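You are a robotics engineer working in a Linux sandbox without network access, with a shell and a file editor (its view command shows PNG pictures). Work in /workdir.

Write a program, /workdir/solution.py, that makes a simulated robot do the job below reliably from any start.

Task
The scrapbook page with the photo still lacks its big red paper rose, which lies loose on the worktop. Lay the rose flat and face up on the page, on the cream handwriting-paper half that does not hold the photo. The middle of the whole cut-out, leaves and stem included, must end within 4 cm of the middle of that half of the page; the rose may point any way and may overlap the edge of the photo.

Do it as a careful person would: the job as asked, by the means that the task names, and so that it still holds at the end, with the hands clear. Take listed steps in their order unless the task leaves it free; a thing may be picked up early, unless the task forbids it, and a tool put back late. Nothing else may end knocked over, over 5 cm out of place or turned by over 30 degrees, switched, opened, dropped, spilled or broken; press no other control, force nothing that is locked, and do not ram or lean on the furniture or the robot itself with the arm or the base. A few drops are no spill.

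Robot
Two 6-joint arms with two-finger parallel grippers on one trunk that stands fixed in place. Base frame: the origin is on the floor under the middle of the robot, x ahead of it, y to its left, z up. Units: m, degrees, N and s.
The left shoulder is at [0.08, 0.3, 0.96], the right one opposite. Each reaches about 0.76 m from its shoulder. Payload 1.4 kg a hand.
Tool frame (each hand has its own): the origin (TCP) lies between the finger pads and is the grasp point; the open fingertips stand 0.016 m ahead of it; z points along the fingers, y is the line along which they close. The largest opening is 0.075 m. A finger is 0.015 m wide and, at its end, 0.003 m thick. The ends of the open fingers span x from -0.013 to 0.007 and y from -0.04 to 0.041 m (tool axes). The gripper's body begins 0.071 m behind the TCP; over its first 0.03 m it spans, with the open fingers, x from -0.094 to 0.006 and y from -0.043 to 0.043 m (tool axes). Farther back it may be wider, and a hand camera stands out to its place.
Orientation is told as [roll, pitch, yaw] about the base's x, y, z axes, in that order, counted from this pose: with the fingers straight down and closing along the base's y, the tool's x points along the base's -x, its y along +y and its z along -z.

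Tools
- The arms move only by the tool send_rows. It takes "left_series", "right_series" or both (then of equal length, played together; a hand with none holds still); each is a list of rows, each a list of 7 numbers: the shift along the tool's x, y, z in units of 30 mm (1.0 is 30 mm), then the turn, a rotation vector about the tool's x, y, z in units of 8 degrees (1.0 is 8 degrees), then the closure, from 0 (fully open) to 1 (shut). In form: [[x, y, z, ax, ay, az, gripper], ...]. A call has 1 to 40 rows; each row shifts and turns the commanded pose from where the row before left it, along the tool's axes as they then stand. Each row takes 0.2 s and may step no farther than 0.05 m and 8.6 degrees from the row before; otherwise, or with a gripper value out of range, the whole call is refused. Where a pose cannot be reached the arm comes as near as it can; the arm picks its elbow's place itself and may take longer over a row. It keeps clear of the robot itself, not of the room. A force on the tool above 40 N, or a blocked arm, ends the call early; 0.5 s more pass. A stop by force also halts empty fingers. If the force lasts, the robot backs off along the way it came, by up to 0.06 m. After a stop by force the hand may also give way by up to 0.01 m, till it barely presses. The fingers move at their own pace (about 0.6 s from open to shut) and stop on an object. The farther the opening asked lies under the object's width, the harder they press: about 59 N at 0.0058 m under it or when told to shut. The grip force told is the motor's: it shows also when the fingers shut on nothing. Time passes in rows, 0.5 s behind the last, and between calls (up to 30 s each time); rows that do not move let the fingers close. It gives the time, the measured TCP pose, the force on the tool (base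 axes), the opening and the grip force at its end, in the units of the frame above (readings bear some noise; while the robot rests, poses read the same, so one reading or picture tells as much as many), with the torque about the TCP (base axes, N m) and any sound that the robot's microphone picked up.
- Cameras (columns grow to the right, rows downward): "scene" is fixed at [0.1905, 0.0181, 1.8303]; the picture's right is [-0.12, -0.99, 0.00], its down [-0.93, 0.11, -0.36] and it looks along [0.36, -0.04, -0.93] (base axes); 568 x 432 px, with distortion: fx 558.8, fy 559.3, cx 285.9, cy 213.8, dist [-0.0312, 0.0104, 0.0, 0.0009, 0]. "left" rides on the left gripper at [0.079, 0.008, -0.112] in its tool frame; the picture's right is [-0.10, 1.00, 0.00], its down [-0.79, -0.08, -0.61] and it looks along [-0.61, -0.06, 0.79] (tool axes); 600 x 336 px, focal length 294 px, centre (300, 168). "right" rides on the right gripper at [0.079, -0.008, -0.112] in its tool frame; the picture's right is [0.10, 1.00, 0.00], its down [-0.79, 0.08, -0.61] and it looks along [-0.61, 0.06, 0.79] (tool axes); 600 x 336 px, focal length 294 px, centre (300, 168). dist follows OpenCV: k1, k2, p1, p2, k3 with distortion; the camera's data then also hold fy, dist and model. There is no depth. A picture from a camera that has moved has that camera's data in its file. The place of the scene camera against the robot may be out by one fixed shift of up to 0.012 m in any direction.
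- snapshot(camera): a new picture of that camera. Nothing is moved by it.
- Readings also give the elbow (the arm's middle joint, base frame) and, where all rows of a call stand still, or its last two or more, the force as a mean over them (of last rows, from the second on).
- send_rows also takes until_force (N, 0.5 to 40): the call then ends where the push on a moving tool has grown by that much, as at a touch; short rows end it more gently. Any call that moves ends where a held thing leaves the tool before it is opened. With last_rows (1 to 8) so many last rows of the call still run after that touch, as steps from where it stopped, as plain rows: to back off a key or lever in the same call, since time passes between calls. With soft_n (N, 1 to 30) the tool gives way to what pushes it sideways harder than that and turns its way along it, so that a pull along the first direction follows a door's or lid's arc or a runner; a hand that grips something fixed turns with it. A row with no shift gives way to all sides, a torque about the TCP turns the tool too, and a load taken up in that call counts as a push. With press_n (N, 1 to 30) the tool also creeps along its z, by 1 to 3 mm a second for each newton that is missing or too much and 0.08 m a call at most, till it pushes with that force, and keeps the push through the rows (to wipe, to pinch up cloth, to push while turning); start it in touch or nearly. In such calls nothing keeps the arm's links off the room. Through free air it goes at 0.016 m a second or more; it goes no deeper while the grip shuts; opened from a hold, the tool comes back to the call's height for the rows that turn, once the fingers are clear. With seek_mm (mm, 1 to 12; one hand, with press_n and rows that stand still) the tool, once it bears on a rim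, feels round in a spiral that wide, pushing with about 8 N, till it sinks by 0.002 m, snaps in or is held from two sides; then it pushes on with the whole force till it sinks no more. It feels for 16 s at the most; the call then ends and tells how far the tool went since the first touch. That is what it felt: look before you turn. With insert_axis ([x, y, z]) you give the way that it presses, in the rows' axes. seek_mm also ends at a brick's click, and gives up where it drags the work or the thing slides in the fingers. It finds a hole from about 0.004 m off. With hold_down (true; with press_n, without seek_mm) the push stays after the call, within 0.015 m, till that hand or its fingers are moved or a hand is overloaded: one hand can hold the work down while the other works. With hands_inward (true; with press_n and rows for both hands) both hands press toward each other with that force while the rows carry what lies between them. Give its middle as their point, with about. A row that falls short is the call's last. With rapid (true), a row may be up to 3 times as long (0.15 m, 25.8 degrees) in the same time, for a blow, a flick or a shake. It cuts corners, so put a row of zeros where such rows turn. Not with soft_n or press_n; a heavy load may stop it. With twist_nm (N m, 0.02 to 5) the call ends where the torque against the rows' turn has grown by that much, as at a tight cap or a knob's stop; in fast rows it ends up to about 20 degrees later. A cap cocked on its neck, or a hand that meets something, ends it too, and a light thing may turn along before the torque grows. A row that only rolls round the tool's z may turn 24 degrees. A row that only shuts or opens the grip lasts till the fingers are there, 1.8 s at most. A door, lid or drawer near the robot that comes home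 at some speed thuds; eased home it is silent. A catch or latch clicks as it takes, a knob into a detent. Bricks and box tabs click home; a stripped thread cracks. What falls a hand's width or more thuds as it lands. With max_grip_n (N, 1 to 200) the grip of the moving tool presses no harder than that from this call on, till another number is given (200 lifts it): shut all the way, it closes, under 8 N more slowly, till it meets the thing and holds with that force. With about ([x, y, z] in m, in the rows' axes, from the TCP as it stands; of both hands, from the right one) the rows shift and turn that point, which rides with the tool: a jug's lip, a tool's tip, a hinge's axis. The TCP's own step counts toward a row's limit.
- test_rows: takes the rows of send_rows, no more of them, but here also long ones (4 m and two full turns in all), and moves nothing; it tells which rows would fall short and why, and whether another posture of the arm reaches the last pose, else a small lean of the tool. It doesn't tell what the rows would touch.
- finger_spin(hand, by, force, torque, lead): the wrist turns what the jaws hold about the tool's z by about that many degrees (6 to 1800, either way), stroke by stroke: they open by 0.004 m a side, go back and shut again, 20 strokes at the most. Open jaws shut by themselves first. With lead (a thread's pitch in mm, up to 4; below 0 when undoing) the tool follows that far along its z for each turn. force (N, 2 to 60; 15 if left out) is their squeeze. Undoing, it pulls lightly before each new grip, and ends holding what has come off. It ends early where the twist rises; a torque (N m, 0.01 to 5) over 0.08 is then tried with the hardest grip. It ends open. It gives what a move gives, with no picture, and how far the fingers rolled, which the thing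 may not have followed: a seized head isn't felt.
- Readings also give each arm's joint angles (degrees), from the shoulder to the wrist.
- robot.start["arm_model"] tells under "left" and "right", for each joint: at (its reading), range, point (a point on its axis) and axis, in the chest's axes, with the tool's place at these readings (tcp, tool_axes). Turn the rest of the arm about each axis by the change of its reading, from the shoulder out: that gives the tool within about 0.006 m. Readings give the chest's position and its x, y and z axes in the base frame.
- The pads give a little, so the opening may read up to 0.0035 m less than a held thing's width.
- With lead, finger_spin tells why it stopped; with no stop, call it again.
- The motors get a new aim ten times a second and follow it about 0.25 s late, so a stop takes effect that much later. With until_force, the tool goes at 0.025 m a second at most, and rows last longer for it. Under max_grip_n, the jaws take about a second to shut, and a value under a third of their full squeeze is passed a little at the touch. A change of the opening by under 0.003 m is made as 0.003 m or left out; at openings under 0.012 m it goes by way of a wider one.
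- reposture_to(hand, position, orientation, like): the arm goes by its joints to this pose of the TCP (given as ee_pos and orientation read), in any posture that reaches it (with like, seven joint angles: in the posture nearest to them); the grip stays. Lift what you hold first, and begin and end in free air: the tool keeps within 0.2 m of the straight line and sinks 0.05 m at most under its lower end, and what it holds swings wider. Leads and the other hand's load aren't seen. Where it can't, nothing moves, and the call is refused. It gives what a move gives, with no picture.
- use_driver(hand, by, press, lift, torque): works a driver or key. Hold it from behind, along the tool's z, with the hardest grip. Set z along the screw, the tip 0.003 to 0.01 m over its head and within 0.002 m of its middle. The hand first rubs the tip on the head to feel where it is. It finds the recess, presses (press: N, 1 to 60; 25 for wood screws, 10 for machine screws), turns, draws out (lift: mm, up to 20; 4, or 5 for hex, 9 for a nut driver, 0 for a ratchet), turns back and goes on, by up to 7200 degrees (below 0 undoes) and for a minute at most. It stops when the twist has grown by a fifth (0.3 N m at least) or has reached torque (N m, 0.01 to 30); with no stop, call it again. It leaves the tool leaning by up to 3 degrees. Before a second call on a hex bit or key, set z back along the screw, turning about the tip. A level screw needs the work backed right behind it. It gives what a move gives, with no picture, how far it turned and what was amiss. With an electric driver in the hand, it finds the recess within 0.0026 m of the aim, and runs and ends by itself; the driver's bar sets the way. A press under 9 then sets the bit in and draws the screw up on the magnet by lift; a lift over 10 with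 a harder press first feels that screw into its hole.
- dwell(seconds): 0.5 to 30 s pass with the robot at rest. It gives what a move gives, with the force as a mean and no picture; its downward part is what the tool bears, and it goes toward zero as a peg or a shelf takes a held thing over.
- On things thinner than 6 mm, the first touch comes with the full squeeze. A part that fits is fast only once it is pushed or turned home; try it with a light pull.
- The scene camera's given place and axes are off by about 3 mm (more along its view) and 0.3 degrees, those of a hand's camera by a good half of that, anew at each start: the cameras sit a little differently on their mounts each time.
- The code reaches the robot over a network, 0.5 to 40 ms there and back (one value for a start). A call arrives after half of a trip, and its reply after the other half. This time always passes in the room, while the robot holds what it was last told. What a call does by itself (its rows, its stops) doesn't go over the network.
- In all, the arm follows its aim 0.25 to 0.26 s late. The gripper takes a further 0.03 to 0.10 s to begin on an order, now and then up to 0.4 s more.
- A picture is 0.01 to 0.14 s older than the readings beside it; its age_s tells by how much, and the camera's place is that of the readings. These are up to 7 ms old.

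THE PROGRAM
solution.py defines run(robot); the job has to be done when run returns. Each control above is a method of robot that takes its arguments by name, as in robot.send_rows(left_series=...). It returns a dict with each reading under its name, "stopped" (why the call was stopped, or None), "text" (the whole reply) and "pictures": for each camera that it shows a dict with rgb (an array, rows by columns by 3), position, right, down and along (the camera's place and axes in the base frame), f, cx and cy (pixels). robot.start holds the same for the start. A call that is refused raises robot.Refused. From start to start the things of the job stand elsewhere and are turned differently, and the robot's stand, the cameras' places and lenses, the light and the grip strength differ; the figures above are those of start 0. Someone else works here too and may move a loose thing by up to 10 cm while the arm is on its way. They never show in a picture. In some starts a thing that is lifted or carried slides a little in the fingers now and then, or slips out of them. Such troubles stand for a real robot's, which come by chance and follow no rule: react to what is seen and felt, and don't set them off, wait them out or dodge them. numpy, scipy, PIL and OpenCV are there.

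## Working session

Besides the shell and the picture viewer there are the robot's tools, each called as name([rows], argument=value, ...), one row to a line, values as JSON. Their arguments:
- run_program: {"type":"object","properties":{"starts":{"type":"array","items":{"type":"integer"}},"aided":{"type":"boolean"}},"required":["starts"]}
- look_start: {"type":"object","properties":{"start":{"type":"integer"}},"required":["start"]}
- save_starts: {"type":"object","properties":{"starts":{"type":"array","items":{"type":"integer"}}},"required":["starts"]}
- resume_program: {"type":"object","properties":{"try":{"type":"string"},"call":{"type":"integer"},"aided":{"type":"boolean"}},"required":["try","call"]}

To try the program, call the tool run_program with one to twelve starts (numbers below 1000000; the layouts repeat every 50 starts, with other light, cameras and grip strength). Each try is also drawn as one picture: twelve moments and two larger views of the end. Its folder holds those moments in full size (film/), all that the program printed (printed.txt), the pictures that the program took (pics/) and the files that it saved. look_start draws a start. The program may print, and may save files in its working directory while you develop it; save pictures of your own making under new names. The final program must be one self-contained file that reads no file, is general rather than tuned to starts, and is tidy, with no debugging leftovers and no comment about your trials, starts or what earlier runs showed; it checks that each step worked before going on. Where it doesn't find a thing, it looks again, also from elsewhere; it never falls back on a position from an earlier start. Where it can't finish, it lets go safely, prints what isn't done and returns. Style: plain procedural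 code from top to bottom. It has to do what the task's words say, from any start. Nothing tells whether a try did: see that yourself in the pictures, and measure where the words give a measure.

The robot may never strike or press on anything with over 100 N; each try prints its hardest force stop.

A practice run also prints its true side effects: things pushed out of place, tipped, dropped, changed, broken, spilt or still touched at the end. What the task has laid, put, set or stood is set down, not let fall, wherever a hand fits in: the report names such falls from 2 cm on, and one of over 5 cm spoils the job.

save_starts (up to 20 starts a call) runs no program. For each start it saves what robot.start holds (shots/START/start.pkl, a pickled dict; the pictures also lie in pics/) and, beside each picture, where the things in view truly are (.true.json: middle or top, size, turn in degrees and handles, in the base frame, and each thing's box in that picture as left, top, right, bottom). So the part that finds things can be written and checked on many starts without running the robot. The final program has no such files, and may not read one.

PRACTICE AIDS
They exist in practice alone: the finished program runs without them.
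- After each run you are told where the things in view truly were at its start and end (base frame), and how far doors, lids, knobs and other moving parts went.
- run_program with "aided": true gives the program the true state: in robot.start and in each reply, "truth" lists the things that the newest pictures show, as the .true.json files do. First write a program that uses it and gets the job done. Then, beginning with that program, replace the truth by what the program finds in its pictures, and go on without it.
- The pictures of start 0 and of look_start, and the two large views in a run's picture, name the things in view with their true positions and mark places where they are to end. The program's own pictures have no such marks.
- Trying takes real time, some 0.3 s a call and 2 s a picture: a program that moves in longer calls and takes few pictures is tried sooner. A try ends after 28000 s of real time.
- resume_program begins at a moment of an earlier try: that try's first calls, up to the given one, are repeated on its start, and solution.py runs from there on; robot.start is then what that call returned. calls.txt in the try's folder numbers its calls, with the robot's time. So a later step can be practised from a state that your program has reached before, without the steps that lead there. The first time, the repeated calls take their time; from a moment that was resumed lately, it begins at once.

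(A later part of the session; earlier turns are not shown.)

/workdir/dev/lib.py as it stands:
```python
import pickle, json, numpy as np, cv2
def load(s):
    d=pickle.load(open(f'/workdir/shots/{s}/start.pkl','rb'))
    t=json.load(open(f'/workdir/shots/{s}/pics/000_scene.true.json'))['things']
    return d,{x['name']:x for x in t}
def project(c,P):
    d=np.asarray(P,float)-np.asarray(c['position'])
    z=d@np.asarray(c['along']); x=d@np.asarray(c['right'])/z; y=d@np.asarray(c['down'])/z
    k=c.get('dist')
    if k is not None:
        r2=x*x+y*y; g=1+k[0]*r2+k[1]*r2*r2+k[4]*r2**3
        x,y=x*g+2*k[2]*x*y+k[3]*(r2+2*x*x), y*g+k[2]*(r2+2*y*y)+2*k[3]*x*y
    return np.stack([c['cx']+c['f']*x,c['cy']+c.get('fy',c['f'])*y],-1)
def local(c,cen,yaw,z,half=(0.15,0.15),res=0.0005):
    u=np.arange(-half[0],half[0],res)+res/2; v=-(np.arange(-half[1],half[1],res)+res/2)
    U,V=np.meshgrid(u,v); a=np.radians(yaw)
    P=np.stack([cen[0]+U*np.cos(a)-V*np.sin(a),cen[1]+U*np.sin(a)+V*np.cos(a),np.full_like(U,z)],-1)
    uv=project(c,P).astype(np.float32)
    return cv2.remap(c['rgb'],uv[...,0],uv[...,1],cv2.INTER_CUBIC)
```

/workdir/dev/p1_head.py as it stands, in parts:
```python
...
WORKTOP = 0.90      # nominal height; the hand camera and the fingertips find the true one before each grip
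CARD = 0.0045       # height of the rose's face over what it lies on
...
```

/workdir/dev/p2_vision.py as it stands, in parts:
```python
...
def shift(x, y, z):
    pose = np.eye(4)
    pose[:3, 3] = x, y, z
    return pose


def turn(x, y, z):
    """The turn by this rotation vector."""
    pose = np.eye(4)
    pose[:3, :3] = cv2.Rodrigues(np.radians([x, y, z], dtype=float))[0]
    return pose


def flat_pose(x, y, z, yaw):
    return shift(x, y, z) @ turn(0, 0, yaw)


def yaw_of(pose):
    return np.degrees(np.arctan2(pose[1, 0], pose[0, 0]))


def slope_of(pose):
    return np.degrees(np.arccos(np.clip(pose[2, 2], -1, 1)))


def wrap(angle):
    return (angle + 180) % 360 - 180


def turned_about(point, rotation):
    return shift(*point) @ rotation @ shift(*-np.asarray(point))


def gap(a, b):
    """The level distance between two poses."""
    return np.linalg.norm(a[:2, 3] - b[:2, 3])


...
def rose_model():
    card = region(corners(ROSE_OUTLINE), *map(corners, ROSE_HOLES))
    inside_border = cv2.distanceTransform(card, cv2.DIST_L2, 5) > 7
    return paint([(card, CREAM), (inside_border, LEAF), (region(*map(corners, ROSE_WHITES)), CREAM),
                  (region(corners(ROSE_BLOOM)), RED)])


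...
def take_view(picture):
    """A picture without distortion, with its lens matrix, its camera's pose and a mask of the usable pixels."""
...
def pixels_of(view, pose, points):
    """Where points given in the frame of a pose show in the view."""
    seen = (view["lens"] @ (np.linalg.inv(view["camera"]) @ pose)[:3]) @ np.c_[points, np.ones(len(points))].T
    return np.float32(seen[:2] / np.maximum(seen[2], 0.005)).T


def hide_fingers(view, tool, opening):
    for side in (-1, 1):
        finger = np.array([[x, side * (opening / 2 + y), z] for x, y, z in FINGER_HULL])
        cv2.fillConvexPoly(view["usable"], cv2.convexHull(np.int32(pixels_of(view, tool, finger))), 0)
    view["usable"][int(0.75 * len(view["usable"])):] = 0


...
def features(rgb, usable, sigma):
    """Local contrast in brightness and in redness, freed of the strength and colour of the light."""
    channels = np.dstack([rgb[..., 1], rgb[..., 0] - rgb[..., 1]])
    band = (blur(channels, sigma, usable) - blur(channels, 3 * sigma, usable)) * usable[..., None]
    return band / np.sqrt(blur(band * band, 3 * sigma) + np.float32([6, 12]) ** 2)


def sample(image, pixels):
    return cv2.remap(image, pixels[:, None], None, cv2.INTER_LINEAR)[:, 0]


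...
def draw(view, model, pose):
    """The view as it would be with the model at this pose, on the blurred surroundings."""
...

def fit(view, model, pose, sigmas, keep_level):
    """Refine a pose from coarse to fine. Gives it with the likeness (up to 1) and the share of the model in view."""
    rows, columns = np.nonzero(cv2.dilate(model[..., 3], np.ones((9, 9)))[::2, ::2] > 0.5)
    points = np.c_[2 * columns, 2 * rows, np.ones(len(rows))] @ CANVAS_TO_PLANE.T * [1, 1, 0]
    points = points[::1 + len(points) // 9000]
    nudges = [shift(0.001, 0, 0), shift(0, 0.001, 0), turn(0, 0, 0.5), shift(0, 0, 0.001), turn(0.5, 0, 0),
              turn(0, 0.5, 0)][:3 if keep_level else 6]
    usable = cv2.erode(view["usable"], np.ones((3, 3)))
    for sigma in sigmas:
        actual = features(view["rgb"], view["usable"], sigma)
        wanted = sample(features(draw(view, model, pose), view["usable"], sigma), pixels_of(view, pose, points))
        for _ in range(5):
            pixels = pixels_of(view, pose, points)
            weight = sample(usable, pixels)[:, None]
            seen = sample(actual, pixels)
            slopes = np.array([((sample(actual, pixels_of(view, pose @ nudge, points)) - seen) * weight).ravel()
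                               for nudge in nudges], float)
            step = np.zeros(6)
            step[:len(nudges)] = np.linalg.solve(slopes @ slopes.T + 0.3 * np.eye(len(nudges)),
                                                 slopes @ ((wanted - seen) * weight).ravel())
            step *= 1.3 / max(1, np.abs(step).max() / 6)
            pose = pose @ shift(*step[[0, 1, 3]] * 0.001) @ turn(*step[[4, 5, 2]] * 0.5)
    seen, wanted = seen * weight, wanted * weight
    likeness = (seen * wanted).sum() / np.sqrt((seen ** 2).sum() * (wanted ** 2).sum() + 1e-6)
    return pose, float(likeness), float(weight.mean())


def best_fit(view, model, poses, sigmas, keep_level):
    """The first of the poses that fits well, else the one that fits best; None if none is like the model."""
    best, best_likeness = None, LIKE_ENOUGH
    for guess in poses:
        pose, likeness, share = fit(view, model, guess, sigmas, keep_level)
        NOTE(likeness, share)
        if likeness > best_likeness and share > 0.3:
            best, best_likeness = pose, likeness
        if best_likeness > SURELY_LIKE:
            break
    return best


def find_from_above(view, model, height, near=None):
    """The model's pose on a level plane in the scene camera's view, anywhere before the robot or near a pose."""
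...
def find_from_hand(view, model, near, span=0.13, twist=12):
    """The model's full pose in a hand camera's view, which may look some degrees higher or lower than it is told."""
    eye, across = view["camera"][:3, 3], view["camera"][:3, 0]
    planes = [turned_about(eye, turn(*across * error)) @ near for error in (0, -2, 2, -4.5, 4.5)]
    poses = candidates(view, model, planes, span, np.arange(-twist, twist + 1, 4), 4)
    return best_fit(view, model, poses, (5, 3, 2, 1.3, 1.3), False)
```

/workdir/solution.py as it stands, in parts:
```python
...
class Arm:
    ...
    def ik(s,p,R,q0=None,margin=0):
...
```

View /workdir/dev/v.png

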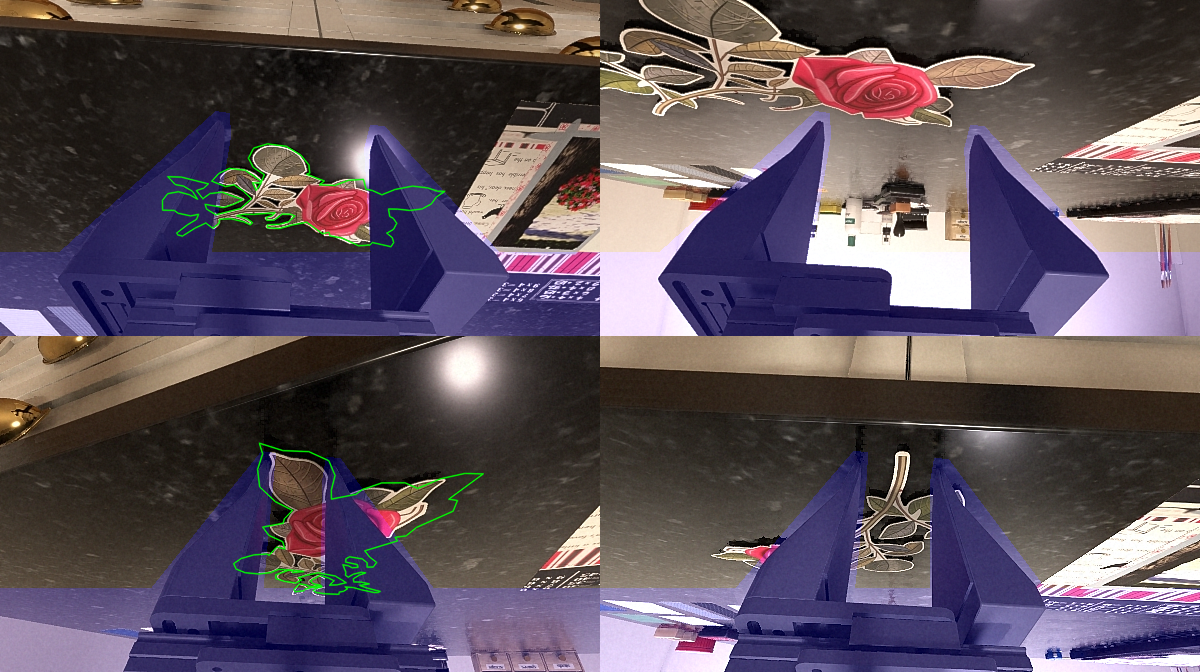

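```bash
cd /workdir/dev; export OMP_NUM_THREADS=1 OPENBLAS_NUM_THREADS=1; python3 - <<'E'
s=open('p2_vision.py').read()
a=s.index('    nudges = ['); b=s.index('    seen, wanted = seen * weight')
s=s[:a]+'''    free = np.eye(6)[[0, 1, 5]] if keep_level else np.eye(6)
    usable = cv2.erode(view["usable"], np.ones((3, 3)))
    for sigma in sigmas:
        actual = features(view["rgb"], view["usable"], sigma)
        drawn = features(draw(view, model, pose), view["usable"], sigma)
        pixels = pixels_of(view, pose, points)
        wanted, in_view = sample(drawn, pixels), sample(usable, pixels)
        gradient = np.dstack([sample(np.gradient(drawn, axis=axis), pixels) for axis in (1, 0)])
        flows = np.array([pixels_of(view, nudged(pose, 0.1 * step), points) - pixels for step in free]) / 0.1
        for _ in range(8):
            pixels = pixels_of(view, pose, points)
            weight = np.minimum(in_view, sample(usable, pixels))[:, None]
            seen = sample(actual, pixels)
            slopes = (np.einsum("nca,kna->knc", gradient, flows) * weight).reshape(len(free), -1).astype(float)
            step = np.linalg.solve(slopes @ slopes.T + 0.3 * np.eye(len(free)), slopes @ (-seen * weight).ravel()
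                                   + slopes @ (wanted * weight).ravel() * likeness_of(seen * weight, wanted * weight))
            pose = nudged(pose, 1.4 * step @ free / max(1, np.abs(step).max() / 6))
    return pose, likeness_of(seen * weight, wanted * weight), float(weight.mean())
'''+s[s.index('\n\ndef best_fit'):]
s=s.replace('def fit(','''def likeness_of(a, b):
    return float((a * b).sum() / np.sqrt((a * a).sum() * (b * b).sum() + 1e-6))


def nudged(pose, step):
    """The pose after a small step: three shifts in mm and three turns in half degrees, in its own axes."""
    return pose @ shift(*step[:3] * 0.001) @ turn(*step[3:] * 0.5)


def fit(''')
open('p2_vision.py','w').write(s)
E
python3 t_hand.py
```

```text
004_start16/pics/003_right (array([-1.1,  5.3, -3.4]), array([0.9, 1.1, 2. ])) [(0.75, 0.66), (0.75, 0.66), (0.75, 0.66), (0.19, 0.72)] 1.7
004_start16/pics/008_right (array([ 3.7,  1.1, -3. ]), array([-0.4,  0.8,  2. ])) [(0.73, 0.91), (0.2, 0.92), (0.28, 0.88), (0.7, 0.9)] 1.6
004_start16/pics/010_right (array([ 4.2, -1. , -2.1]), array([-1. ,  0.5,  1.7])) [(0.62, 0.93), (0.62, 0.93), (0.19, 0.7), (0.25, 0.99)] 1.5
004_start16/pics/012_right (array([ 2.4, -4.1, -3.2]), array([-1.3,  0.5,  1.4])) [(0.56, 0.81), (0.17, 0.69), (0.27, 0.91), (0.18, 0.57)] 1.7
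006_start9/pics/003_right (array([ 0.9, -0.4, -1.7]), array([ 1.2, -1. , -1.1])) [(0.73, 0.72), (0.16, 0.65), (0.17, 0.63), (0.13, 0.92)] 1.7
006_start9/pics/009_right (array([-0.8, -3.7, -0.7]), array([ 1.2, -0.7, -0.9])) [(0.7, 0.89), (0.16, 0.8), (0.7, 0.89), (0.41, 0.93)] 1.7
006_start9/pics/017_right (array([-1.1, -4.1, -0.4]), array([ 1.3, -0.7, -0.8])) [(0.68, 0.89), (0.12, 0.85), (0.22, 0.94), (0.13, 0.67)] 1.6
006_start24/pics/003_right (array([ 3.3, -2.3,  2.7]), array([-2. , -0.9, -1.1])) [(0.76, 0.78), (0.76, 0.78), (0.76, 0.78), (0.19, 0.86)] 1.8
006_start24/pics/005_right (array([ 1.9, -1.2,  2.6]), array([-1.9, -0.7, -1. ])) [(0.75, 0.72), (0.75, 0.72), (0.2, 0.83), (0.21, 0.86)] 1.7
006_start24/pics/017_right (array([ 0.5, -0.3,  3. ]), array([-1.7, -0.7, -1. ])) [(0.71, 0.59), (0.27, 0.67), (0.71, 0.59), (0.71, 0.59)] 1.7
006_start24/pics/020_right (array([2.1, 0.1, 1.4]), array([-3.2, -0.2, -1.2])) [(0.73, 0.43), (0.73, 0.43), (0.73, 0.43), (0.31, 0.46)] 1.7
006_start27/pics/003_right (array([ 0.7, -5.8, -6.3]), array([ 0.2,  0.9, -2.9])) [(0.76, 0.62), (0.76, 0.62), (0.36, 0.59), (0.08, 0.62)] 1.6
006_start27/pics/005_right (array([ 1.4, -5.4, -6.5]), array([ 0.2,  1. , -2.9])) [(0.72, 0.54), (0.39, 0.45), (0.24, 0.56), (0.17, 0.57)] 1.7
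006_start27/pics/017_right (array([ 1. , -6.5, -6.3]), array([ 0.2,  0.9, -3. ])) [(0.71, 0.45), (0.4, 0.34), (0.23, 0.41), (0.71, 0.45)] 1.7
006_start27/pics/020_right (array([ 1.2, -6.3, -5.3]), array([ 0.9,  1.7, -3.1])) [(0.72, 0.42), (0.72, 0.42), (0.47, 0.49), (0.73, 0.42)] 1.7
```

```bash
cd /workdir/dev; export OMP_NUM_THREADS=1 OPENBLAS_NUM_THREADS=1; cat >> p1_head.py <<'E'
LIKE_ENOUGH, SURELY_LIKE = 0.40, 0.60

# Places to hold the rose: x and y in mm, the way the fingers lean, the width there, the opening for it (mm), force (N).
GRIPS = {
    "stem": (-32, -111, 98, 7, 32, 20),
    "top leaf": (32, 103, 228, 32, 46, 10),
    "side leaves": (78, 49, 186, 35, 54, 10),
    "round leaf": (-66, 24, 15, 39, 54, 10),
    "small leaf": (-83, -60, 38, 12, 26, 10),
    "thorn": (-13, -47.5, 200, 6, 22, 10),
}

# The robot.
LEAN = 40           # of the fingers from the vertical: gives reach, and keeps the hand camera off the worktop
FINGERTIP = np.array([0.002, 0, 0.016])
FULL_OPENING = 0.075
FINGER_HULL = [(x, y, z) for xs, ys, z in (((0.008, -0.006), (-0.002, 0.005), 0.019), ((0.008, -0.05), (-0.002, 0.028), -0.07))
               for x in xs for y in ys]
FINGERS_DOWN = np.diag([-1.0, 1.0, -1.0, 1.0])
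SIDE = {"left": 1, "right": -1}
UPPER_ARM, FOREARM, WRIST_LINK = 0.264, 0.2523, 0.0737
WRIST_IN_TOOL = np.array([-0.0415, 0, -0.167, 1])
E
cat > p0_dev.py <<'E'
LOG=[]
def NOTE(*a): LOG.append(tuple(np.round(a,2).tolist()))
def SAY(*a): print(*[np.round(x,1) if isinstance(x,(np.ndarray,float,np.floating)) else x for x in a])
def TRUTH(bot,tag):
    t=[x for x in bot['reading'].get('truth',[]) if x['name']=='paper rose']
    print('     truth',tag,[(x['centre'],x['yaw'],x.get('tilt'),x.get('foot_top_z')) for x in t],'t',bot['reading'].get('clock'))
E
cat > p3_motion.py <<'E'


# ---------------------------------------------------------------- moving

def measured(bot, hand):
    pose = shift(*bot["reading"][hand + "_ee_pos"])
    pose[:3, :3] = Rotation.from_euler("xyz", bot["reading"][hand + "_orientation"], degrees=True).as_matrix()
    return pose @ FINGERS_DOWN


def tool_over(spot):
    """The tool's pose with its fingertips on this spot, leaning along the spot's x."""
    return spot @ turn(0, -LEAN, 0) @ FINGERS_DOWN @ shift(*-FINGERTIP)


def spot_of(tool):
    return tool @ np.linalg.inv(tool_over(np.eye(4)))


def grip_spot(name):
    """Where the fingertips stand for a grip, in the rose's frame."""
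    x, y, heading = GRIPS[name][:3]
    return flat_pose(x / 1000, y / 1000, -CARD, heading)


def rotation_vector(pose):
    return Rotation.from_matrix(pose[:3, :3]).as_rotvec(degrees=True)


def line(start, end, step=0.03, twist=6):
    """Poses on the straight way from start to end, a row apart."""
    way, spin = end[:3, 3] - start[:3, 3], rotation_vector(np.linalg.inv(start) @ end)
    count = int(max(np.linalg.norm(way) / step, np.linalg.norm(spin) / twist)) + 1
    return [shift(*way * part) @ start @ turn(*spin * part) for part in np.arange(1, count + 1) / count]


def follow(bot, hand, poses, **options):
    """Move the tool through these poses. Gives False if the move was stopped."""
    rows = []
    for pose in poses:
        step = np.linalg.inv(bot["aim"][hand]) @ pose
        rows.append([*(step[:3, 3] / 0.03).tolist(), *(rotation_vector(step) / 8).tolist(), bot["closure"][hand]])
        bot["aim"][hand] = pose
    for first in range(0, len(rows), 40):
        bot["reading"] = bot["robot"].send_rows(**{hand + "_series": rows[first:first + 40]}, **options)
        if bot["reading"]["stopped"]:
            print("A move was stopped:", bot["reading"]["stopped"])
            bot["aim"][hand] = measured(bot, hand)
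            return False
    return True


def move(bot, hand, pose, step=0.03):
    return follow(bot, hand, line(bot["aim"][hand], pose, step))


def set_opening(bot, hand, opening, **options):
    bot["closure"][hand] = 1 - opening / FULL_OPENING
    follow(bot, hand, [bot["aim"][hand]] * 3, **options)
    return bot["reading"][hand + "_width"]


def look(bot, camera):
    reply = bot["robot"].snapshot(camera=camera)
    bot["reading"]["truth"] = reply.get("truth", [])  # DEV
    view = take_view(reply["pictures"][camera])
    if camera in SIDE:
        hide_fingers(view, measured(bot, camera), bot["reading"][camera + "_width"])
    return view


def reach_margin(hand, tools):
    """How far each of these tool poses lies within the arm's reach and joint ranges (a degree counts as 2 mm)."""
    wrist = (tools @ WRIST_IN_TOOL)[..., :3] - [0.06, 0.3 * SIDE[hand], 0.96]
    radius = np.hypot(wrist[..., 0], wrist[..., 1])
    out = wrist * [1, 1, 0] / radius[..., None]
    across = np.cross([0, 0, 1], out)
    pitch = np.pi - np.arctan2((tools[..., :3, 2] * out).sum(-1), -tools[..., 2, 2])
    roll = np.arctan2((tools[..., :3, 0] * across).sum(-1), (tools[..., :3, 1] * across).sum(-1))
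    ahead, above = radius - 0.02 - WRIST_LINK * np.sin(pitch), wrist[..., 2] - WRIST_LINK * np.cos(pitch)
    stretch = np.hypot(ahead, above)
    bend = np.arccos(np.clip((stretch ** 2 - UPPER_ARM ** 2 - FOREARM ** 2) / (2 * UPPER_ARM * FOREARM), -1, 1))
    shoulder = np.arctan2(ahead, above) - np.arctan2(FOREARM * np.sin(bend), UPPER_ARM + FOREARM * np.cos(bend))
    elbow = np.degrees(bend) + 13.8
    wrist_bend = np.degrees(pitch - shoulder) - elbow
    spare = np.minimum.reduce([88 - np.abs(wrist_bend), 118 - np.abs(np.degrees(roll)), 160 - elbow])
    return np.minimum(UPPER_ARM + FOREARM - stretch, 0.002 * spare)
E
cat > t_reach.py <<'E'
import lib,kin
for f in ('p1_head','p0_dev','p2_vision','p3_motion'): exec(open(f+'.py').read())
d,_=lib.load(0); rng=np.random.default_rng(0); bad=0
for hand in ('right','left'):
  a=kin.Arm(d,hand)
  for i in range(300):
    T=tool_over(flat_pose(rng.uniform(0.3,0.72),SIDE[hand]*rng.uniform(-0.1,0.5),rng.uniform(0.9,0.97),rng.uniform(-130,130)))
    m=reach_margin(hand,T); q,e=a.ik(T[:3,3],T[:3,:3])
    if (m>0)!=(e<5e-4): print(hand,round(m,4),round(e,4),q.round())
for az in range(0,121,15):
    xs=np.arange(0.2,0.8,0.005)
    print(az,[ (lambda ok:(ok.min().round(3),ok.max().round(3)) if len(ok) else None)(xs[reach_margin('right',np.array([tool_over(flat_pose(x,-0.3,z,az)) for x in xs]))>0.005]) for z in (0.9,0.92,0.96)])
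E
python3 t_reach.py | sed 's/np.float64//g'
cat > ex2.py <<'E'
def tip_in(bot,hand,spot):
    D=np.linalg.inv(spot)@spot_of(measured(bot,hand)); return np.r_[D[:3,3]*1000,rotation_vector(D)]
def see(bot,hand,near,name,tag,span=0.13,twist=12):
    LOG.clear(); r=find_from_hand(look(bot,hand),bot['rose'],near,span,twist)
    if r is not None: SAY('  ',tag,'tip',tip_in(bot,hand,r@grip_spot(name)),'rose',r[:3,3]*1000,yaw_of(r),slope_of(r),LOG)
    else: SAY('  ',tag,'NOT FOUND',LOG)
    TRUTH(bot,tag); return r
def try_grip(bot,hand,name,rose):
    G=grip_spot(name); x,y,hd,w,op,force=GRIPS[name]; bot['closure'][hand]=1-op/75
    move(bot,hand,tool_over(rose@G@shift(-0.03,0,0.06)))
    r=see(bot,hand,rose,name,'high')
    for i in range(5):
        if r is None: return rose
        rose=r
        if reach_margin(hand,tool_over(rose@G@shift(0,0,0.015)))<0: return rose
        move(bot,hand,tool_over(rose@G@shift(0,0,0.012)),0.015)
        r=see(bot,hand,rose,name,'low',0.08,8)
        if r is not None and gap(r,rose)<0.005: break
    rose=r; spot=rose@G
    e=tip_in(bot,hand,spot)/1000; a=np.linalg.inv(spot)@spot_of(bot['aim'][hand])
    off=a[:2,3]-e[:2]
    for z in (-0.004,-0.007,-0.010,-0.013):
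        move(bot,hand,tool_over(spot@shift(*off,z)),0.005); SAY('   z',z*1000,tip_in(bot,hand,spot),bot['reading'][hand+'_ft_force'])
    move(bot,hand,tool_over(spot@shift(*off,tip_in(bot,hand,spot)[2]/1000-0.004)))
    see(bot,hand,rose,name,'down',0.02,4)
    w=set_opening(bot,hand,0,max_grip_n=force); SAY('   closed',w*1000,bot['reading'][hand+'_gripper_force'],tip_in(bot,hand,spot))
    see(bot,hand,rose,name,'closed',0.06,32)
    base=measured(bot,hand); lift=0.005 if name!='stem' else 0.02
    move(bot,hand,shift(0,0,lift)@base,0.005); see(bot,hand,shift(0,0,lift)@rose,name,'lifted',0.06,32)
    turnby=float(np.clip(wrap(-yaw_of(spot)),-50,50)); turnby=turnby if abs(turnby)>25 else 35.
    M=lambda f:shift(f*np.clip(0.54-rose[0,3],-0.04,0.02),f*(-0.33-rose[1,3])*0.5,0)@turned_about(rose[:3,3],turn(0,0,f*turnby))
    ok=follow(bot,hand,[shift(0,0,lift)@M(f)@base for f in np.linspace(0,1,16)[1:]])
    rose=M(1)@rose; SAY('   moved',ok,bot['reading'][hand+'_width']*1000,'expect',rose[:3,3]*1000,yaw_of(rose))
    see(bot,hand,shift(0,0,lift)@rose,name,'moved',0.06,32)
    move(bot,hand,shift(0,0,-0.003)@M(1)@base,0.005)
    set_opening(bot,hand,op/1000,max_grip_n=200)
    move(bot,hand,tool_over(rose@G@shift(-0.03,0,0.06)))
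    r=see(bot,hand,rose,name,'after',0.1,32)
    return rose if r is None else r
def run(robot):
    bot={'robot':robot,'reading':robot.start,'closure':{'left':0.,'right':0.},'rose':rose_model()}
    bot['aim']={h:measured(bot,h) for h in SIDE}
    rose=find_from_above(take_view(robot.start['pictures']['scene']),bot['rose'],WORKTOP+CARD)
    move(bot,'right',shift(0,0,0.09)@bot['aim']['right']); done=set()
    for k in range(3):
        rose=flat_pose(rose[0,3],rose[1,3],WORKTOP+CARD,yaw_of(rose))
        opts=[(abs(wrap(yaw_of(rose@grip_spot(n)))),n) for n in GRIPS if n not in done and min(reach_margin('right',tool_over(rose@grip_spot(n)@s)) for s in (shift(0,0,0.02),shift(-0.03,0,0.06)))>0.005]
        if not opts: break
        name=min(opts)[1]; done.add(name); print('GRIP',name,round(min(opts)[0]))
        rose=try_grip(bot,'right',name,rose)
E
cat p1_head.py p0_dev.py p2_vision.py p3_motion.py ex2.py > ../solution.py
```

```text
right 0.0017 0.0005 [27. 69. 14. 57. 91.  1.]
left 0.0002 0.0006 [ 33.  57.  36.  88. 130.  91.]
left 0.001 0.001 [-11.  68.  14.  59.  79. -13.]
0 [((0.2), (0.695)), ((0.2), (0.685)), ((0.2), (0.67))]
15 [((0.2), (0.69)), ((0.2), (0.68)), ((0.2), (0.665))]
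30 [((0.2), (0.675)), ((0.2), (0.665)), ((0.2), (0.65))]
45 [((0.2), (0.65)), ((0.2), (0.64)), ((0.2), (0.62))]
60 [((0.2), (0.615)), ((0.2), (0.61)), ((0.205), (0.59))]
75 [((0.2), (0.575)), ((0.2), (0.565)), ((0.235), (0.535))]
90 [((0.295), (0.505)), ((0.295), (0.48)), ((0.315), (0.385))]
105 [None, None, None]
120 [None, None, None]
```

run_program(starts=[24,23,33], aided=true)

```text
start 24: the program ran to its end; ended at 28 s after 21 calls; force stops 0; side effects: none; picture: runs/007_start24/film.png
truly, at the start (base frame, m): paper rose middle [0.527, -0.261, 0.903], turned 76.0 degrees; scrapbook page middle [0.57, 0.1, 0.9], turned -90.0 degrees; park photo middle [0.522, 0.058, 0.901], turned -90.0 degrees; foam square middle [0.683, 0.369, 0.901], turned -90.0 degrees; foam square middle [0.683, 0.381, 0.901], turned -90.0 degrees; foam square middle [0.683, 0.393, 0.901], turned -90.0 degrees; foam square middle [0.695, 0.331, 0.901], turned -90.0 degrees; top middle drawer unit drawer middle [0.627, 0.1, 0.779], slid to 0.0 (shut 0.0, open 0.475); top right drawer unit drawer middle [0.627, -0.5, 0.779], slid to 0.0 (shut 0.0, open 0.475); foam square middle [0.695, 0.344, 0.901], turned -90.0 degrees; foam square middle [0.683, 0.406, 0.901], turned -90.0 degrees; foam square middle [0.695, 0.356, 0.901], turned -90.0 degrees; foam square middle [0.695, 0.369, 0.901], turned -90.0 degrees; foam square middle [0.695, 0.381, 0.901], turned -90.0 degrees; foam square middle [0.695, 0.393, 0.901], turned -90.0 degrees; foam square middle [0.708, 0.307, 0.901], turned -90.0 degrees
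truly, at the end (base frame, m): paper rose middle [0.532, -0.283, 0.903], turned 92.0 degrees; scrapbook page middle [0.57, 0.1, 0.9], turned -90.0 degrees; park photo middle [0.522, 0.058, 0.901], turned -90.0 degrees; foam square middle [0.683, 0.369, 0.901], turned -90.0 degrees; foam square middle [0.683, 0.381, 0.901], turned -90.0 degrees; foam square middle [0.683, 0.393, 0.901], turned -90.0 degrees; foam square middle [0.695, 0.331, 0.901], turned -90.0 degrees; top middle drawer unit drawer middle [0.627, 0.1, 0.779], slid to 0.0 (shut 0.0, open 0.475); foam square middle [0.695, 0.344, 0.901], turned -90.0 degrees; foam square middle [0.683, 0.406, 0.901], turned -90.0 degrees; foam square middle [0.695, 0.356, 0.901], turned -90.0 degrees; foam square middle [0.695, 0.369, 0.901], turned -90.0 degrees; foam square middle [0.695, 0.381, 0.901], turned -90.0 degrees; foam square middle [0.695, 0.393, 0.901], turned -90.0 degrees; foam square middle [0.708, 0.307, 0.901], turned -90.0 degrees; foam square middle [0.708, 0.319, 0.901], turned -90.0 degrees
truly, parts that move: top middle drawer unit drawer slides from 0 (shut) to 475 (open) mm: 0 at the start, 0 to 0 on the way, 0 at the end; top right drawer unit drawer slides from 0 (shut) to 475 (open) mm: 0 at the start, 0 to 0 on the way, 0 at the end
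GRIP top leaf 56
   high tip [-22.8  -9.3  57.6  -0.5   2.9   0.4] rose [ 532.3 -260.4  912.6] 75.6 2.4 [(0.78, 0.76)]
     truth high [([0.527, -0.261, 0.903], 76.0, 0, [0.9, 0.905])] t 5.0
   low tip [-1.7  5.  16.9  1.4  0.6  0.4] rose [ 529.8 -261.   911.5] 75.2 2.2 [(0.74, 0.72)]
     truth low [([0.527, -0.261, 0.903], 76.0, 0, [0.9, 0.905])] t 6.9
   z -4.0 [-0.3  0.1  4.   1.   0.2  0.3] [2.5, 4.9, 6.9]
   z -7.0 [-0.4  0.2  3.9  0.9  0.2  0.3] [-1.2, 0.5, 5.2]
   z -10.0 [-0.4  0.2  3.8  0.9 -0.   0.5] [1.1, 6.0, 9.1]
   z -13.0 [-0.4  0.2  3.8  0.9 -0.3  0.6] [1.3, 5.3, 11.3]
   down tip [ 0.8  0.6  4.2  0.7 -0.4  0.7] rose [ 528.6 -260.2  911.7] 75.2 2.2 [(0.73, 0.67)]
     truth down [([0.527, -0.261, 0.903], 76.0, 0, [0.9, 0.905])] t 11.7
   closed 29.7 10.0 [ 1.3 -1.4  4.1  0.7 -0.2  0.2]
   closed tip [ 1.3 -0.3  4.   0.6 -0.2  4.7] rose [ 524.2 -268.6  911.7] 70.7 2.2 [(0.76, 0.53)]
     truth closed [([0.522, -0.27, 0.903], 71.0, 0, [0.9, 0.905])] t 14.5
   lifted tip [ 1.2 -0.4  4.3  0.3 -0.1  4.7] rose [ 522.7 -268.7  913. ] 70.9 2.1 [(0.75, 0.53)]
     truth lifted [([0.521, -0.271, 0.904], 71.0, 0, [0.9, 0.907])] t 16.1
A move was stopped: stopped in row 10 (right hand): the held thing left the tool; the commanded pose is now the measured one
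   moved False 0.0 expect [ 540.  -295.5  911.5] 125.2
   moved tip [ 15.1 -18.9   9.8   1.6   0.   15.3] rose [ 534.4 -286.5  908. ] 90.6 2.1 [(0.4, 0.82), (0.46, 0.54), (0.76, 0.43)]
     truth moved [([0.532, -0.283, 0.903], 92.0, 0, [0.9, 0.905])] t 20.4
   after tip [ 24.7 -69.1  58.1   2.5  -0.8  34.9] rose [ 535.6 -289.   903. ] 90.7 1.6 [(0.75, 0.97)]
     truth after [([0.532, -0.283, 0.903], 92.0, 0, [0.9, 0.905])] t 28.3

start 23: the program ran to its end; ended at 76 s after 61 calls; force stops 0; side effects: none; picture: runs/007_start23/film.png
truly, at the start (base frame, m): paper rose middle [0.515, -0.294, 0.903], turned 130.0 degrees; scrapbook page middle [0.57, 0.05, 0.9], turned -90.0 degrees; park photo middle [0.522, 0.008, 0.901], turned -90.0 degrees; foam square middle [0.683, 0.319, 0.901], turned -90.0 degrees; foam square middle [0.683, 0.331, 0.901], turned -90.0 degrees; foam square middle [0.683, 0.343, 0.901], turned -90.0 degrees; foam square middle [0.683, 0.356, 0.901], turned -90.0 degrees; foam square middle [0.695, 0.306, 0.901], turned -90.0 degrees; foam square middle [0.695, 0.294, 0.901], turned -90.0 degrees; foam square middle [0.695, 0.319, 0.901], turned -90.0 degrees; foam square middle [0.695, 0.281, 0.901], turned -90.0 degrees; foam square middle [0.695, 0.331, 0.901], turned -90.0 degrees; foam square middle [0.695, 0.343, 0.901], turned -90.0 degrees; foam square middle [0.695, 0.356, 0.901], turned -90.0 degrees; foam square middle [0.708, 0.306, 0.901], turned -90.0 degrees; foam square middle [0.708, 0.294, 0.901], turned -90.0 degrees
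truly, at the end (base frame, m): paper rose middle [0.53, -0.324, 0.903], turned -162.0 degrees; scrapbook page middle [0.57, 0.05, 0.9], turned -90.0 degrees; red border strip middle [0.86, -0.45, 0.9], turned -88.0 degrees; park photo middle [0.522, 0.008, 0.901], turned -90.0 degrees; foam square middle [0.683, 0.319, 0.901], turned -90.0 degrees; foam square middle [0.683, 0.331, 0.901], turned -90.0 degrees; foam square middle [0.683, 0.343, 0.901], turned -90.0 degrees; foam square middle [0.683, 0.356, 0.901], turned -90.0 degrees; foam square middle [0.695, 0.306, 0.901], turned -90.0 degrees; foam square middle [0.695, 0.294, 0.901], turned -90.0 degrees; foam square middle [0.695, 0.319, 0.901], turned -90.0 degrees; foam square middle [0.695, 0.281, 0.901], turned -90.0 degrees; foam square middle [0.695, 0.331, 0.901], turned -90.0 degrees; foam square middle [0.695, 0.343, 0.901], turned -90.0 degrees; foam square middle [0.695, 0.356, 0.901], turned -90.0 degrees; foam square middle [0.708, 0.306, 0.901], turned -90.0 degrees
truly, parts that move: top right drawer unit drawer slides from 0 (shut) to 475 (open) mm: 0 at the start, 0 to 0 on the way, 0 at the end; top middle drawer unit drawer slides from 0 (shut) to 475 (open) mm: 0 at the start, 0 to 0 on the way, 0 at the end
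.4  0.3 -0.5  0.1]
   closed tip [ 3.8  2.5  7.2  0.5 -0.6  0.3] rose [ 526.7 -318.2  898.3] 166.3 1.5 [(0.56, 0.55), (0.21, 0.7), (0.18, 0.67), (0.27, 0.59)]
     truth closed [([0.523, -0.315, 0.903], 165.0, 0, [0.9, 0.905])] t 37.6
   lifted tip [ 4.1  2.1  7.3  0.5 -0.6  0.3] rose [ 526.2 -317.7  898.8] 166.4 1.5 [(0.56, 0.55), (0.22, 0.68), (0.2, 0.67), (0.12, 0.68)]
     truth lifted [([0.523, -0.315, 0.903], 165.0, 0, [0.9, 0.905])] t 40.4
   moved True 4.3 expect [ 540.  -324.   897.9] -158.5
   moved tip [ 3.8  2.6  7.1  0.3 -0.4  2.8] rose [ 536.5 -323.6  904.4] -161.5 1.5 [(0.58, 0.54), (0.2, 0.69), (0.2, 0.68), (0.28, 0.58)]
     truth moved [([0.533, -0.322, 0.908], -163.0, 1, [0.903, 0.912])] t 45.6
   after tip [-25.   -3.2  51.6   0.7   1.2   2.6] rose [ 531.9 -324.9  899.9] -161.4 1.6 [(0.72, 0.63)]
     truth after [([0.53, -0.324, 0.903], -162.0, 0, [0.9, 0.905])] t 51.4
GRIP side leaves 25
   high tip [-29.5  -3.2  62.   -0.7   0.5   0.3] rose [ 531.5 -322.9  902. ] -161.9 1.1 [(0.75, 0.84)]
     truth high [([0.53, -0.324, 0.903], -162.0, 0, [0.9, 0.905])] t 53.7
   low tip [ 0.7 -1.9 17.9 -0.6 -0.5  0.1] rose [ 530.5 -322.8  901.6] -161.7 1.1 [(0.72, 0.66)]
     truth low [([0.53, -0.324, 0.903], -162.0, 0, [0.9, 0.905])] t 55.6
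   z -4.0 [-0.2  0.1  6.5 -0.5 -0.6  0. ] [-2.1, 0.3, 4.3]
   z -7.0 [ 0.1  0.1  6.5 -0.4 -0.7  0.1] [-0.8, -2.1, 6.8]
   z -10.0 [ 0.1  0.   6.3 -0.4 -1.   0. ] [0.9, -2.4, 9.2]
   z -13.0 [ 0.1 -0.1  6.1 -0.3 -1.1  0.1] [-0.8, -2.4, 9.8]
   down tip [ 0.2  0.7  6.6 -0.2 -1.   0. ] rose [ 530.3 -323.2  901.8] -161.7 1.0 [(0.71, 0.61)]
     truth down [([0.53, -0.324, 0.903], -162.0, 0, [0.9, 0.905])] t 60.4
   closed 0.0 0.0 [-1.  -1.6 10.2 -0.9 -0.7 -0.3]
   closed tip [-2.8 -1.2 10.4 -0.9 -0.7 -0.5] rose [ 532.  -322.1  901.4] -161.5 1.1 [(0.72, 0.62)]
     truth closed [([0.53, -0.324, 0.903], -162.0, 0, [0.9, 0.905])] t 65.4
   lifted tip [-3.  -0.7 10.8 -0.7 -0.7 -0.5] rose [ 531.8 -322.7  901.7] -161.6 1.1 [(0.72, 0.62)]
     truth lifted [([0.53, -0.324, 0.903], -162.0, 0, [0.9, 0.905])] t 67.2
   moved True 0.0 expect [ 540.  -326.4  901.6] -126.7
   moved tip [ 45.4 -47.6  15.6  -0.4   0.2  35.1] rose [ 531.8 -325.2  904.6] -162.6 1.1 [(0.73, 0.61)]
     truth moved [([0.53, -0.324, 0.903], -162.0, 0, [0.9, 0.905])] t 71.5
   after tip [ 24.9 -57.8  53.1  -0.    0.5  35.8] rose [ 531.7 -325.1  904.7] -162.7 1.2 [(0.75, 0.82)]
     truth after [([0.53, -0.324, 0.903], -162.0, 0, [0.9, 0.905])] t 76.1

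start 33: the program ran to its end; ended at 51 s after 43 calls; force stops 0; side effects: none; picture: runs/007_start33/film.png
truly, at the start (base frame, m): paper rose middle [0.514, -0.351, 0.903], turned -9.0 degrees; scrapbook page middle [0.57, 0.05, 0.9], turned -90.0 degrees; top right drawer unit drawer middle [0.627, -0.55, 0.779], slid to 0.0 (shut 0.0, open 0.475); park photo middle [0.522, 0.008, 0.901], turned -90.0 degrees; foam square middle [0.683, 0.319, 0.901], turned -90.0 degrees; foam square middle [0.683, 0.331, 0.901], turned -90.0 degrees; foam square middle [0.683, 0.343, 0.901], turned -90.0 degrees; foam square middle [0.683, 0.356, 0.901], turned -90.0 degrees; foam square middle [0.695, 0.294, 0.901], turned -90.0 degrees; foam square middle [0.695, 0.306, 0.901], turned -90.0 degrees; foam square middle [0.695, 0.281, 0.901], turned -90.0 degrees; foam square middle [0.695, 0.319, 0.901], turned -90.0 degrees; foam square middle [0.695, 0.331, 0.901], turned -90.0 degrees; foam square middle [0.695, 0.343, 0.901], turned -90.0 degrees; foam square middle [0.695, 0.356, 0.901], turned -90.0 degrees; foam square middle [0.708, 0.294, 0.901], turned -90.0 degrees
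truly, at the end (base frame, m): paper rose middle [0.514, -0.351, 0.903], turned -9.0 degrees; scrapbook page middle [0.57, 0.05, 0.9], turned -90.0 degrees; park photo middle [0.522, 0.008, 0.901], turned -90.0 degrees; top right drawer unit drawer middle [0.627, -0.55, 0.779], slid to 0.0 (shut 0.0, open 0.475); foam square middle [0.683, 0.319, 0.901], turned -90.0 degrees; foam square middle [0.683, 0.331, 0.901], turned -90.0 degrees; foam square middle [0.683, 0.343, 0.901], turned -90.0 degrees; foam square middle [0.683, 0.356, 0.901], turned -90.0 degrees; foam square middle [0.695, 0.294, 0.901], turned -90.0 degrees; foam square middle [0.695, 0.306, 0.901], turned -90.0 degrees; foam square middle [0.695, 0.281, 0.901], turned -90.0 degrees; foam square middle [0.695, 0.319, 0.901], turned -90.0 degrees; foam square middle [0.695, 0.331, 0.901], turned -90.0 degrees; foam square middle [0.695, 0.343, 0.901], turned -90.0 degrees; foam square middle [0.695, 0.356, 0.901], turned -90.0 degrees; foam square middle [0.708, 0.294, 0.901], turned -90.0 degrees
truly, parts that move: top right drawer unit drawer slides from 0 (shut) to 475 (open) mm: 0 at the start, 0 to 0 on the way, 0 at the end; second right drawer unit drawer slides from 0 (shut) to 475 (open) mm: 0 at the start, 0 to 0 on the way, 0 at the end
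[0.9, 0.905])] t 15.8
   lifted tip [ 5.2 -0.1  8.9 -0.1 -0.4 -0.5] rose [ 511.5 -353.8  924.9] -11.7 5.9 [(0.62, 0.62)]
     truth lifted [([0.514, -0.351, 0.903], -9.0, 0, [0.9, 0.905])] t 17.6
   moved True 0.0 expect [ 532.7 -341.9  923.6] 22.7
   moved tip [ 16.9 -19.3  21.    4.5  -3.2  34.7] rose [ 509.4 -361.4  916.8] -12.1 3.6 [(0.58, 0.73), (0.42, 0.84), (0.44, 0.81), (0.43, 0.83)]
     truth moved [([0.514, -0.351, 0.903], -9.0, 0, [0.9, 0.905])] t 21.8
   after tip [-18.2 -38.   59.4   5.6  -1.   34.7] rose [ 513.1 -364.5  916.9] -11.9 3.7 [(0.64, 0.8)]
     truth after [([0.514, -0.351, 0.903], -9.0, 0, [0.9, 0.905])] t 27.1
GRIP small leaf 26
   high tip [-25.6   4.1  49.6   3.4   2.3   1. ] rose [ 514.2 -370.4  918.6] -12.4 3.5 [(0.74, 0.66)]
     truth high [([0.514, -0.351, 0.903], -9.0, 0, [0.9, 0.905])] t 29.0
   low tip [-0.3 -4.8 19.  -0.6  0.5 -0.6] rose [ 512.9 -363.4  919.2] -11.6 3.7 [(0.72, 0.57)]
     truth low [([0.514, -0.351, 0.903], -9.0, 0, [0.9, 0.905])] t 30.9
   low tip [ 0.6 -0.7 14.8 -0.3  0.4  0.1] rose [ 512.5 -363.3  919.5] -11.8 3.6 [(0.71, 0.55)]
     truth low [([0.514, -0.351, 0.903], -9.0, 0, [0.9, 0.905])] t 32.1
   z -4.0 [ 0.4 -1.4  4.7 -0.5  0.  -0. ] [-1.2, -1.1, 6.3]
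   z -7.0 [ 0.5 -1.3  4.4 -0.4 -0.2 -0.1] [-2.1, -1.7, 7.9]
   z -10.0 [ 0.8 -1.5  4.2 -0.3 -0.3 -0.2] [-2.1, -2.8, 10.5]
   z -13.0 [ 0.8 -1.4  4.  -0.3 -0.5 -0.2] [-2.5, -2.7, 11.4]
   down tip [-17.9 -17.1   8.7   1.4  -0.3   3.8] rose [ 526.6 -348.4  916.6] -15.8 4.9 [(0.66, 0.47)]
     truth down [([0.514, -0.351, 0.903], -9.0, 0, [0.9, 0.905])] t 36.7
   closed 15.2 9.2 [ 0.4 -4.   5.1 -0.9 -0.4 -0.4]
   closed tip [ 1.2 -4.6  5.6 -0.7 -0.3 -0.2] rose [ 511.8 -363.5  919. ] -12.0 3.7 [(0.77, 0.37)]
     truth closed [([0.514, -0.351, 0.903], -9.0, 0, [0.9, 0.905])] t 39.1
A move was stopped: stopped in row 3 (right hand): the held thing left the tool; the commanded pose is now the measured one
   lifted tip [ 2.1 -4.8 12.8 -0.7 -0.  -0.5] rose [ 513.  -363.8  920.5] -11.9 4.3 [(0.76, 0.44)]
     truth lifted [([0.514, -0.351, 0.903], -9.0, 0, [0.9, 0.905])] t 41.7
   moved True 0.0 expect [ 532.5 -346.7  919.5] -38.0
   moved NOT FOUND [(0.25, 0.51), (0.26, 0.49), (0.18, 0.62), (0.3, 0.79)]
     truth moved [([0.514, -0.351, 0.903], -9.0, 0, [0.9, 0.905])] t 45.9
   after tip [  3.9  61.5  48.9  -3.8   4.3 -26.5] rose [ 517.  -355.6  930.4] -11.7 5.7 [(0.8, 0.71)]
     truth after [([0.514, -0.351, 0.903], -9.0, 0, [0.9, 0.905])] t 51.1
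```

```bash
cd /workdir/runs; grep -v truth 007_start23/printed.txt | head -26 | cut -c1-150; grep -v truth 007_start33/printed.txt | head -10 | cut -c1-150; grep -E "truth (closed|moved|lifted)" 007_start23/printed.txt | head -3; ls 007_start2[34]/pics/*right.png 007_start33/pics/*right.png | sed 's#.*start##; s#/pics/#:#; s#_right.png##' | tr '\n' ' '
```

```text
GRIP top leaf 2
   high tip [-28.5   9.2  64.9  -1.   -0.4  -0.6] rose [ 515.1 -292.1  898. ] 130.4 1.3 [(0.75, 0.86)]
   low tip [ 1.1  1.9 15.1 -0.1 -0.5 -0.3] rose [ 514.8 -293.4  898.6] 130.5 1.1 [(0.75, 0.69)]
   z -4.0 [ 0.8  0.7  6.2  0.2 -0.5 -0. ] [-1.9, 0.1, 8.2]
   z -7.0 [ 0.9  0.5  6.   0.1 -1.1 -0. ] [-3.2, 0.1, 8.8]
   z -10.0 [ 1.   0.6  5.8  0.1 -1.1 -0. ] [-4.7, 0.8, 11.4]
   z -13.0 [ 1.   0.9  5.7  0.1 -1.4 -0. ] [-6.2, 0.7, 14.3]
   down tip [ 0.9  1.2  6.2  0.3 -1.4 -0.1] rose [ 514.3 -293.6  898.4] 130.5 1.1 [(0.77, 0.67)]
   closed 29.8 12.5 [ 0.7  1.   6.3  0.1 -1.2  0.1]
   closed tip [ 0.3  0.4  6.4  0.2 -1.3  0.3] rose [ 515.4 -293.2  898.5] 130.3 1.1 [(0.78, 0.5)]
   lifted tip [ 0.2  0.3  6.2  0.2 -0.9  0.4] rose [ 514.7 -293.4  899.6] 130.1 1.1 [(0.78, 0.5)]
   moved True 29.8 expect [ 534.8 -311.7  898.6] 165.5
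   moved tip [ 0.2  0.3  6.8  0.1 -0.8  0.3] rose [ 534.9 -310.5  904.1] 165.1 1.0 [(0.77, 0.5)]
   after tip [-16.4  -2.3  49.4   1.3   1.4   0.5] rose [ 523.3 -315.   903.5] 165.2 0.9 [(0.75, 0.79)]
GRIP thorn 5
   high tip [-37.3   1.5  64.3  -1.2  -0.8  -0.3] rose [ 525.2 -315.2  898. ] 166.0 1.6 [(0.72, 0.64)]
   low tip [-5.2  3.  11.1 -0.5  0.8 -0.5] rose [ 526.6 -318.   897.9] 166.5 1.6 [(0.57, 0.58), (0.26, 0.66), (0.25, 0.55), (0.16, 0.71)]
   z -4.0 [ 2.1  1.9  6.9 -0.  -0.2  0.1] [-5.0, 0.6, 5.1]
   z -7.0 [ 2.2  1.9  6.8 -0.  -0.3  0.1] [-2.0, 0.6, 6.3]
   z -10.0 [ 2.4  1.9  6.7 -0.  -0.5  0.1] [-2.0, -0.1, 8.3]
   z -13.0 [ 2.5  2.   6.3 -0.  -0.6  0.1] [-2.0, 0.3, 10.7]
   down tip [ 2.8  2.2  6.8  0.1 -0.5  0.1] rose [ 525.8 -318.4  898.6] 166.4 1.6 [(0.56, 0.56)]
   closed 4.3 9.5 [ 4.   2.3  7.4  0.3 -0.5  0.1]
   closed tip [ 3.8  2.5  7.2  0.5 -0.6  0.3] rose [ 526.7 -318.2  898.3] 166.3 1.5 [(0.56, 0.55), (0.21, 0.7), (0.18, 0.67), (0.27, 0.59)]
   lifted tip [ 4.1  2.1  7.3  0.5 -0.6  0.3] rose [ 526.2 -317.7  898.8] 166.4 1.5 [(0.56, 0.55), (0.22, 0.68), (0.2, 0.67), (0.12, 0.68)]
   moved True 4.3 expect [ 540.  -324.   897.9] -158.5
GRIP round leaf 6
   high tip [-35.9   6.3  44.6  -0.7   5.8   3.4] rose [ 515.8 -354.8  925.7] -12.5 5.1 [(0.74, 0.89)]
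   low tip [ 4.   0.  17.6 -0.4 -0.1  0.1] rose [ 512.7 -353.9  923.6] -12.3 5.4 [(0.72, 0.84)]
   z -4.0 [ 3.4 -1.4  8.1 -0.4 -1.2  0.1] [1.1, 1.3, 5.5]
   z -7.0 [ 4.9 -1.6  7.9 -0.5 -1.7  0.1] [-1.7, 1.3, 5.5]
   z -10.0 [ 6.4 -1.9  7.5 -0.6 -2.2  0.1] [-3.2, 1.6, 6.8]
   z -13.0 [ 8.5 -2.1  7.2 -0.7 -2.8  0.1] [-2.5, 1.2, 7.4]
   down tip [ 7.8 -1.   8.2 -0.5 -1.9  0.3] rose [ 510.9 -354.5  923.9] -12.5 5.4 [(0.72, 0.8)]
   closed 0.0 40.1 [ 5.2 -0.9  9.1 -0.3 -1.6  0.2]
   closed tip [ 7.2 -1.   8.8 -0.4 -1.  -0.6] rose [ 511.2 -353.1  924.1] -11.5 6.0 [(0.61, 0.63)]
     truth closed [([0.515, -0.293, 0.903], 130.0, 0, [0.9, 0.905])] t 13.7
     truth lifted [([0.514, -0.294, 0.903], 129.0, 0, [0.9, 0.906])] t 15.3
     truth moved [([0.534, -0.309, 0.904], 165.0, 1, [0.899, 0.909])] t 19.6
23:000 23:003 23:006 23:012 23:015 23:017 23:020 23:024 23:027 23:029 23:036 23:039 23:041 23:044 23:049 23:051 23:053 23:060 23:063 23:065 23:068 23:072 24:000 24:003 24:006 24:012 24:015 24:017 24:020 24:025 33:000 33:003 33:006 33:012 33:015 33:017 33:020 33:025 33:027 33:029 33:031 33:038 33:041 33:043 33:046 33:051 
```

```bash
cd /workdir/runs; python3 - <<'E'
import cv2,numpy as np
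L=[(24,12),(24,15),(23,15),(23,39),(23,60),(23,63),(33,12),(33,15),(33,38)]
im=[]
for s,n in L:
    i=cv2.imread(f'007_start{s}/pics/{n:03d}_right.png')[40:190,180:420][::-1,::-1]
    i=cv2.resize(np.uint8(255*(i/255)**0.7),None,fx=2.2,fy=2.2,interpolation=cv2.INTER_CUBIC); cv2.putText(i,f'{s}:{n}',(3,14),0,0.5,(0,255,0),1); im.append(i)
cv2.imwrite('/workdir/dev/v.png',np.vstack([np.hstack(im[k:k+3]) for k in (0,3,6)]))
E
```

```text
(no output)
```

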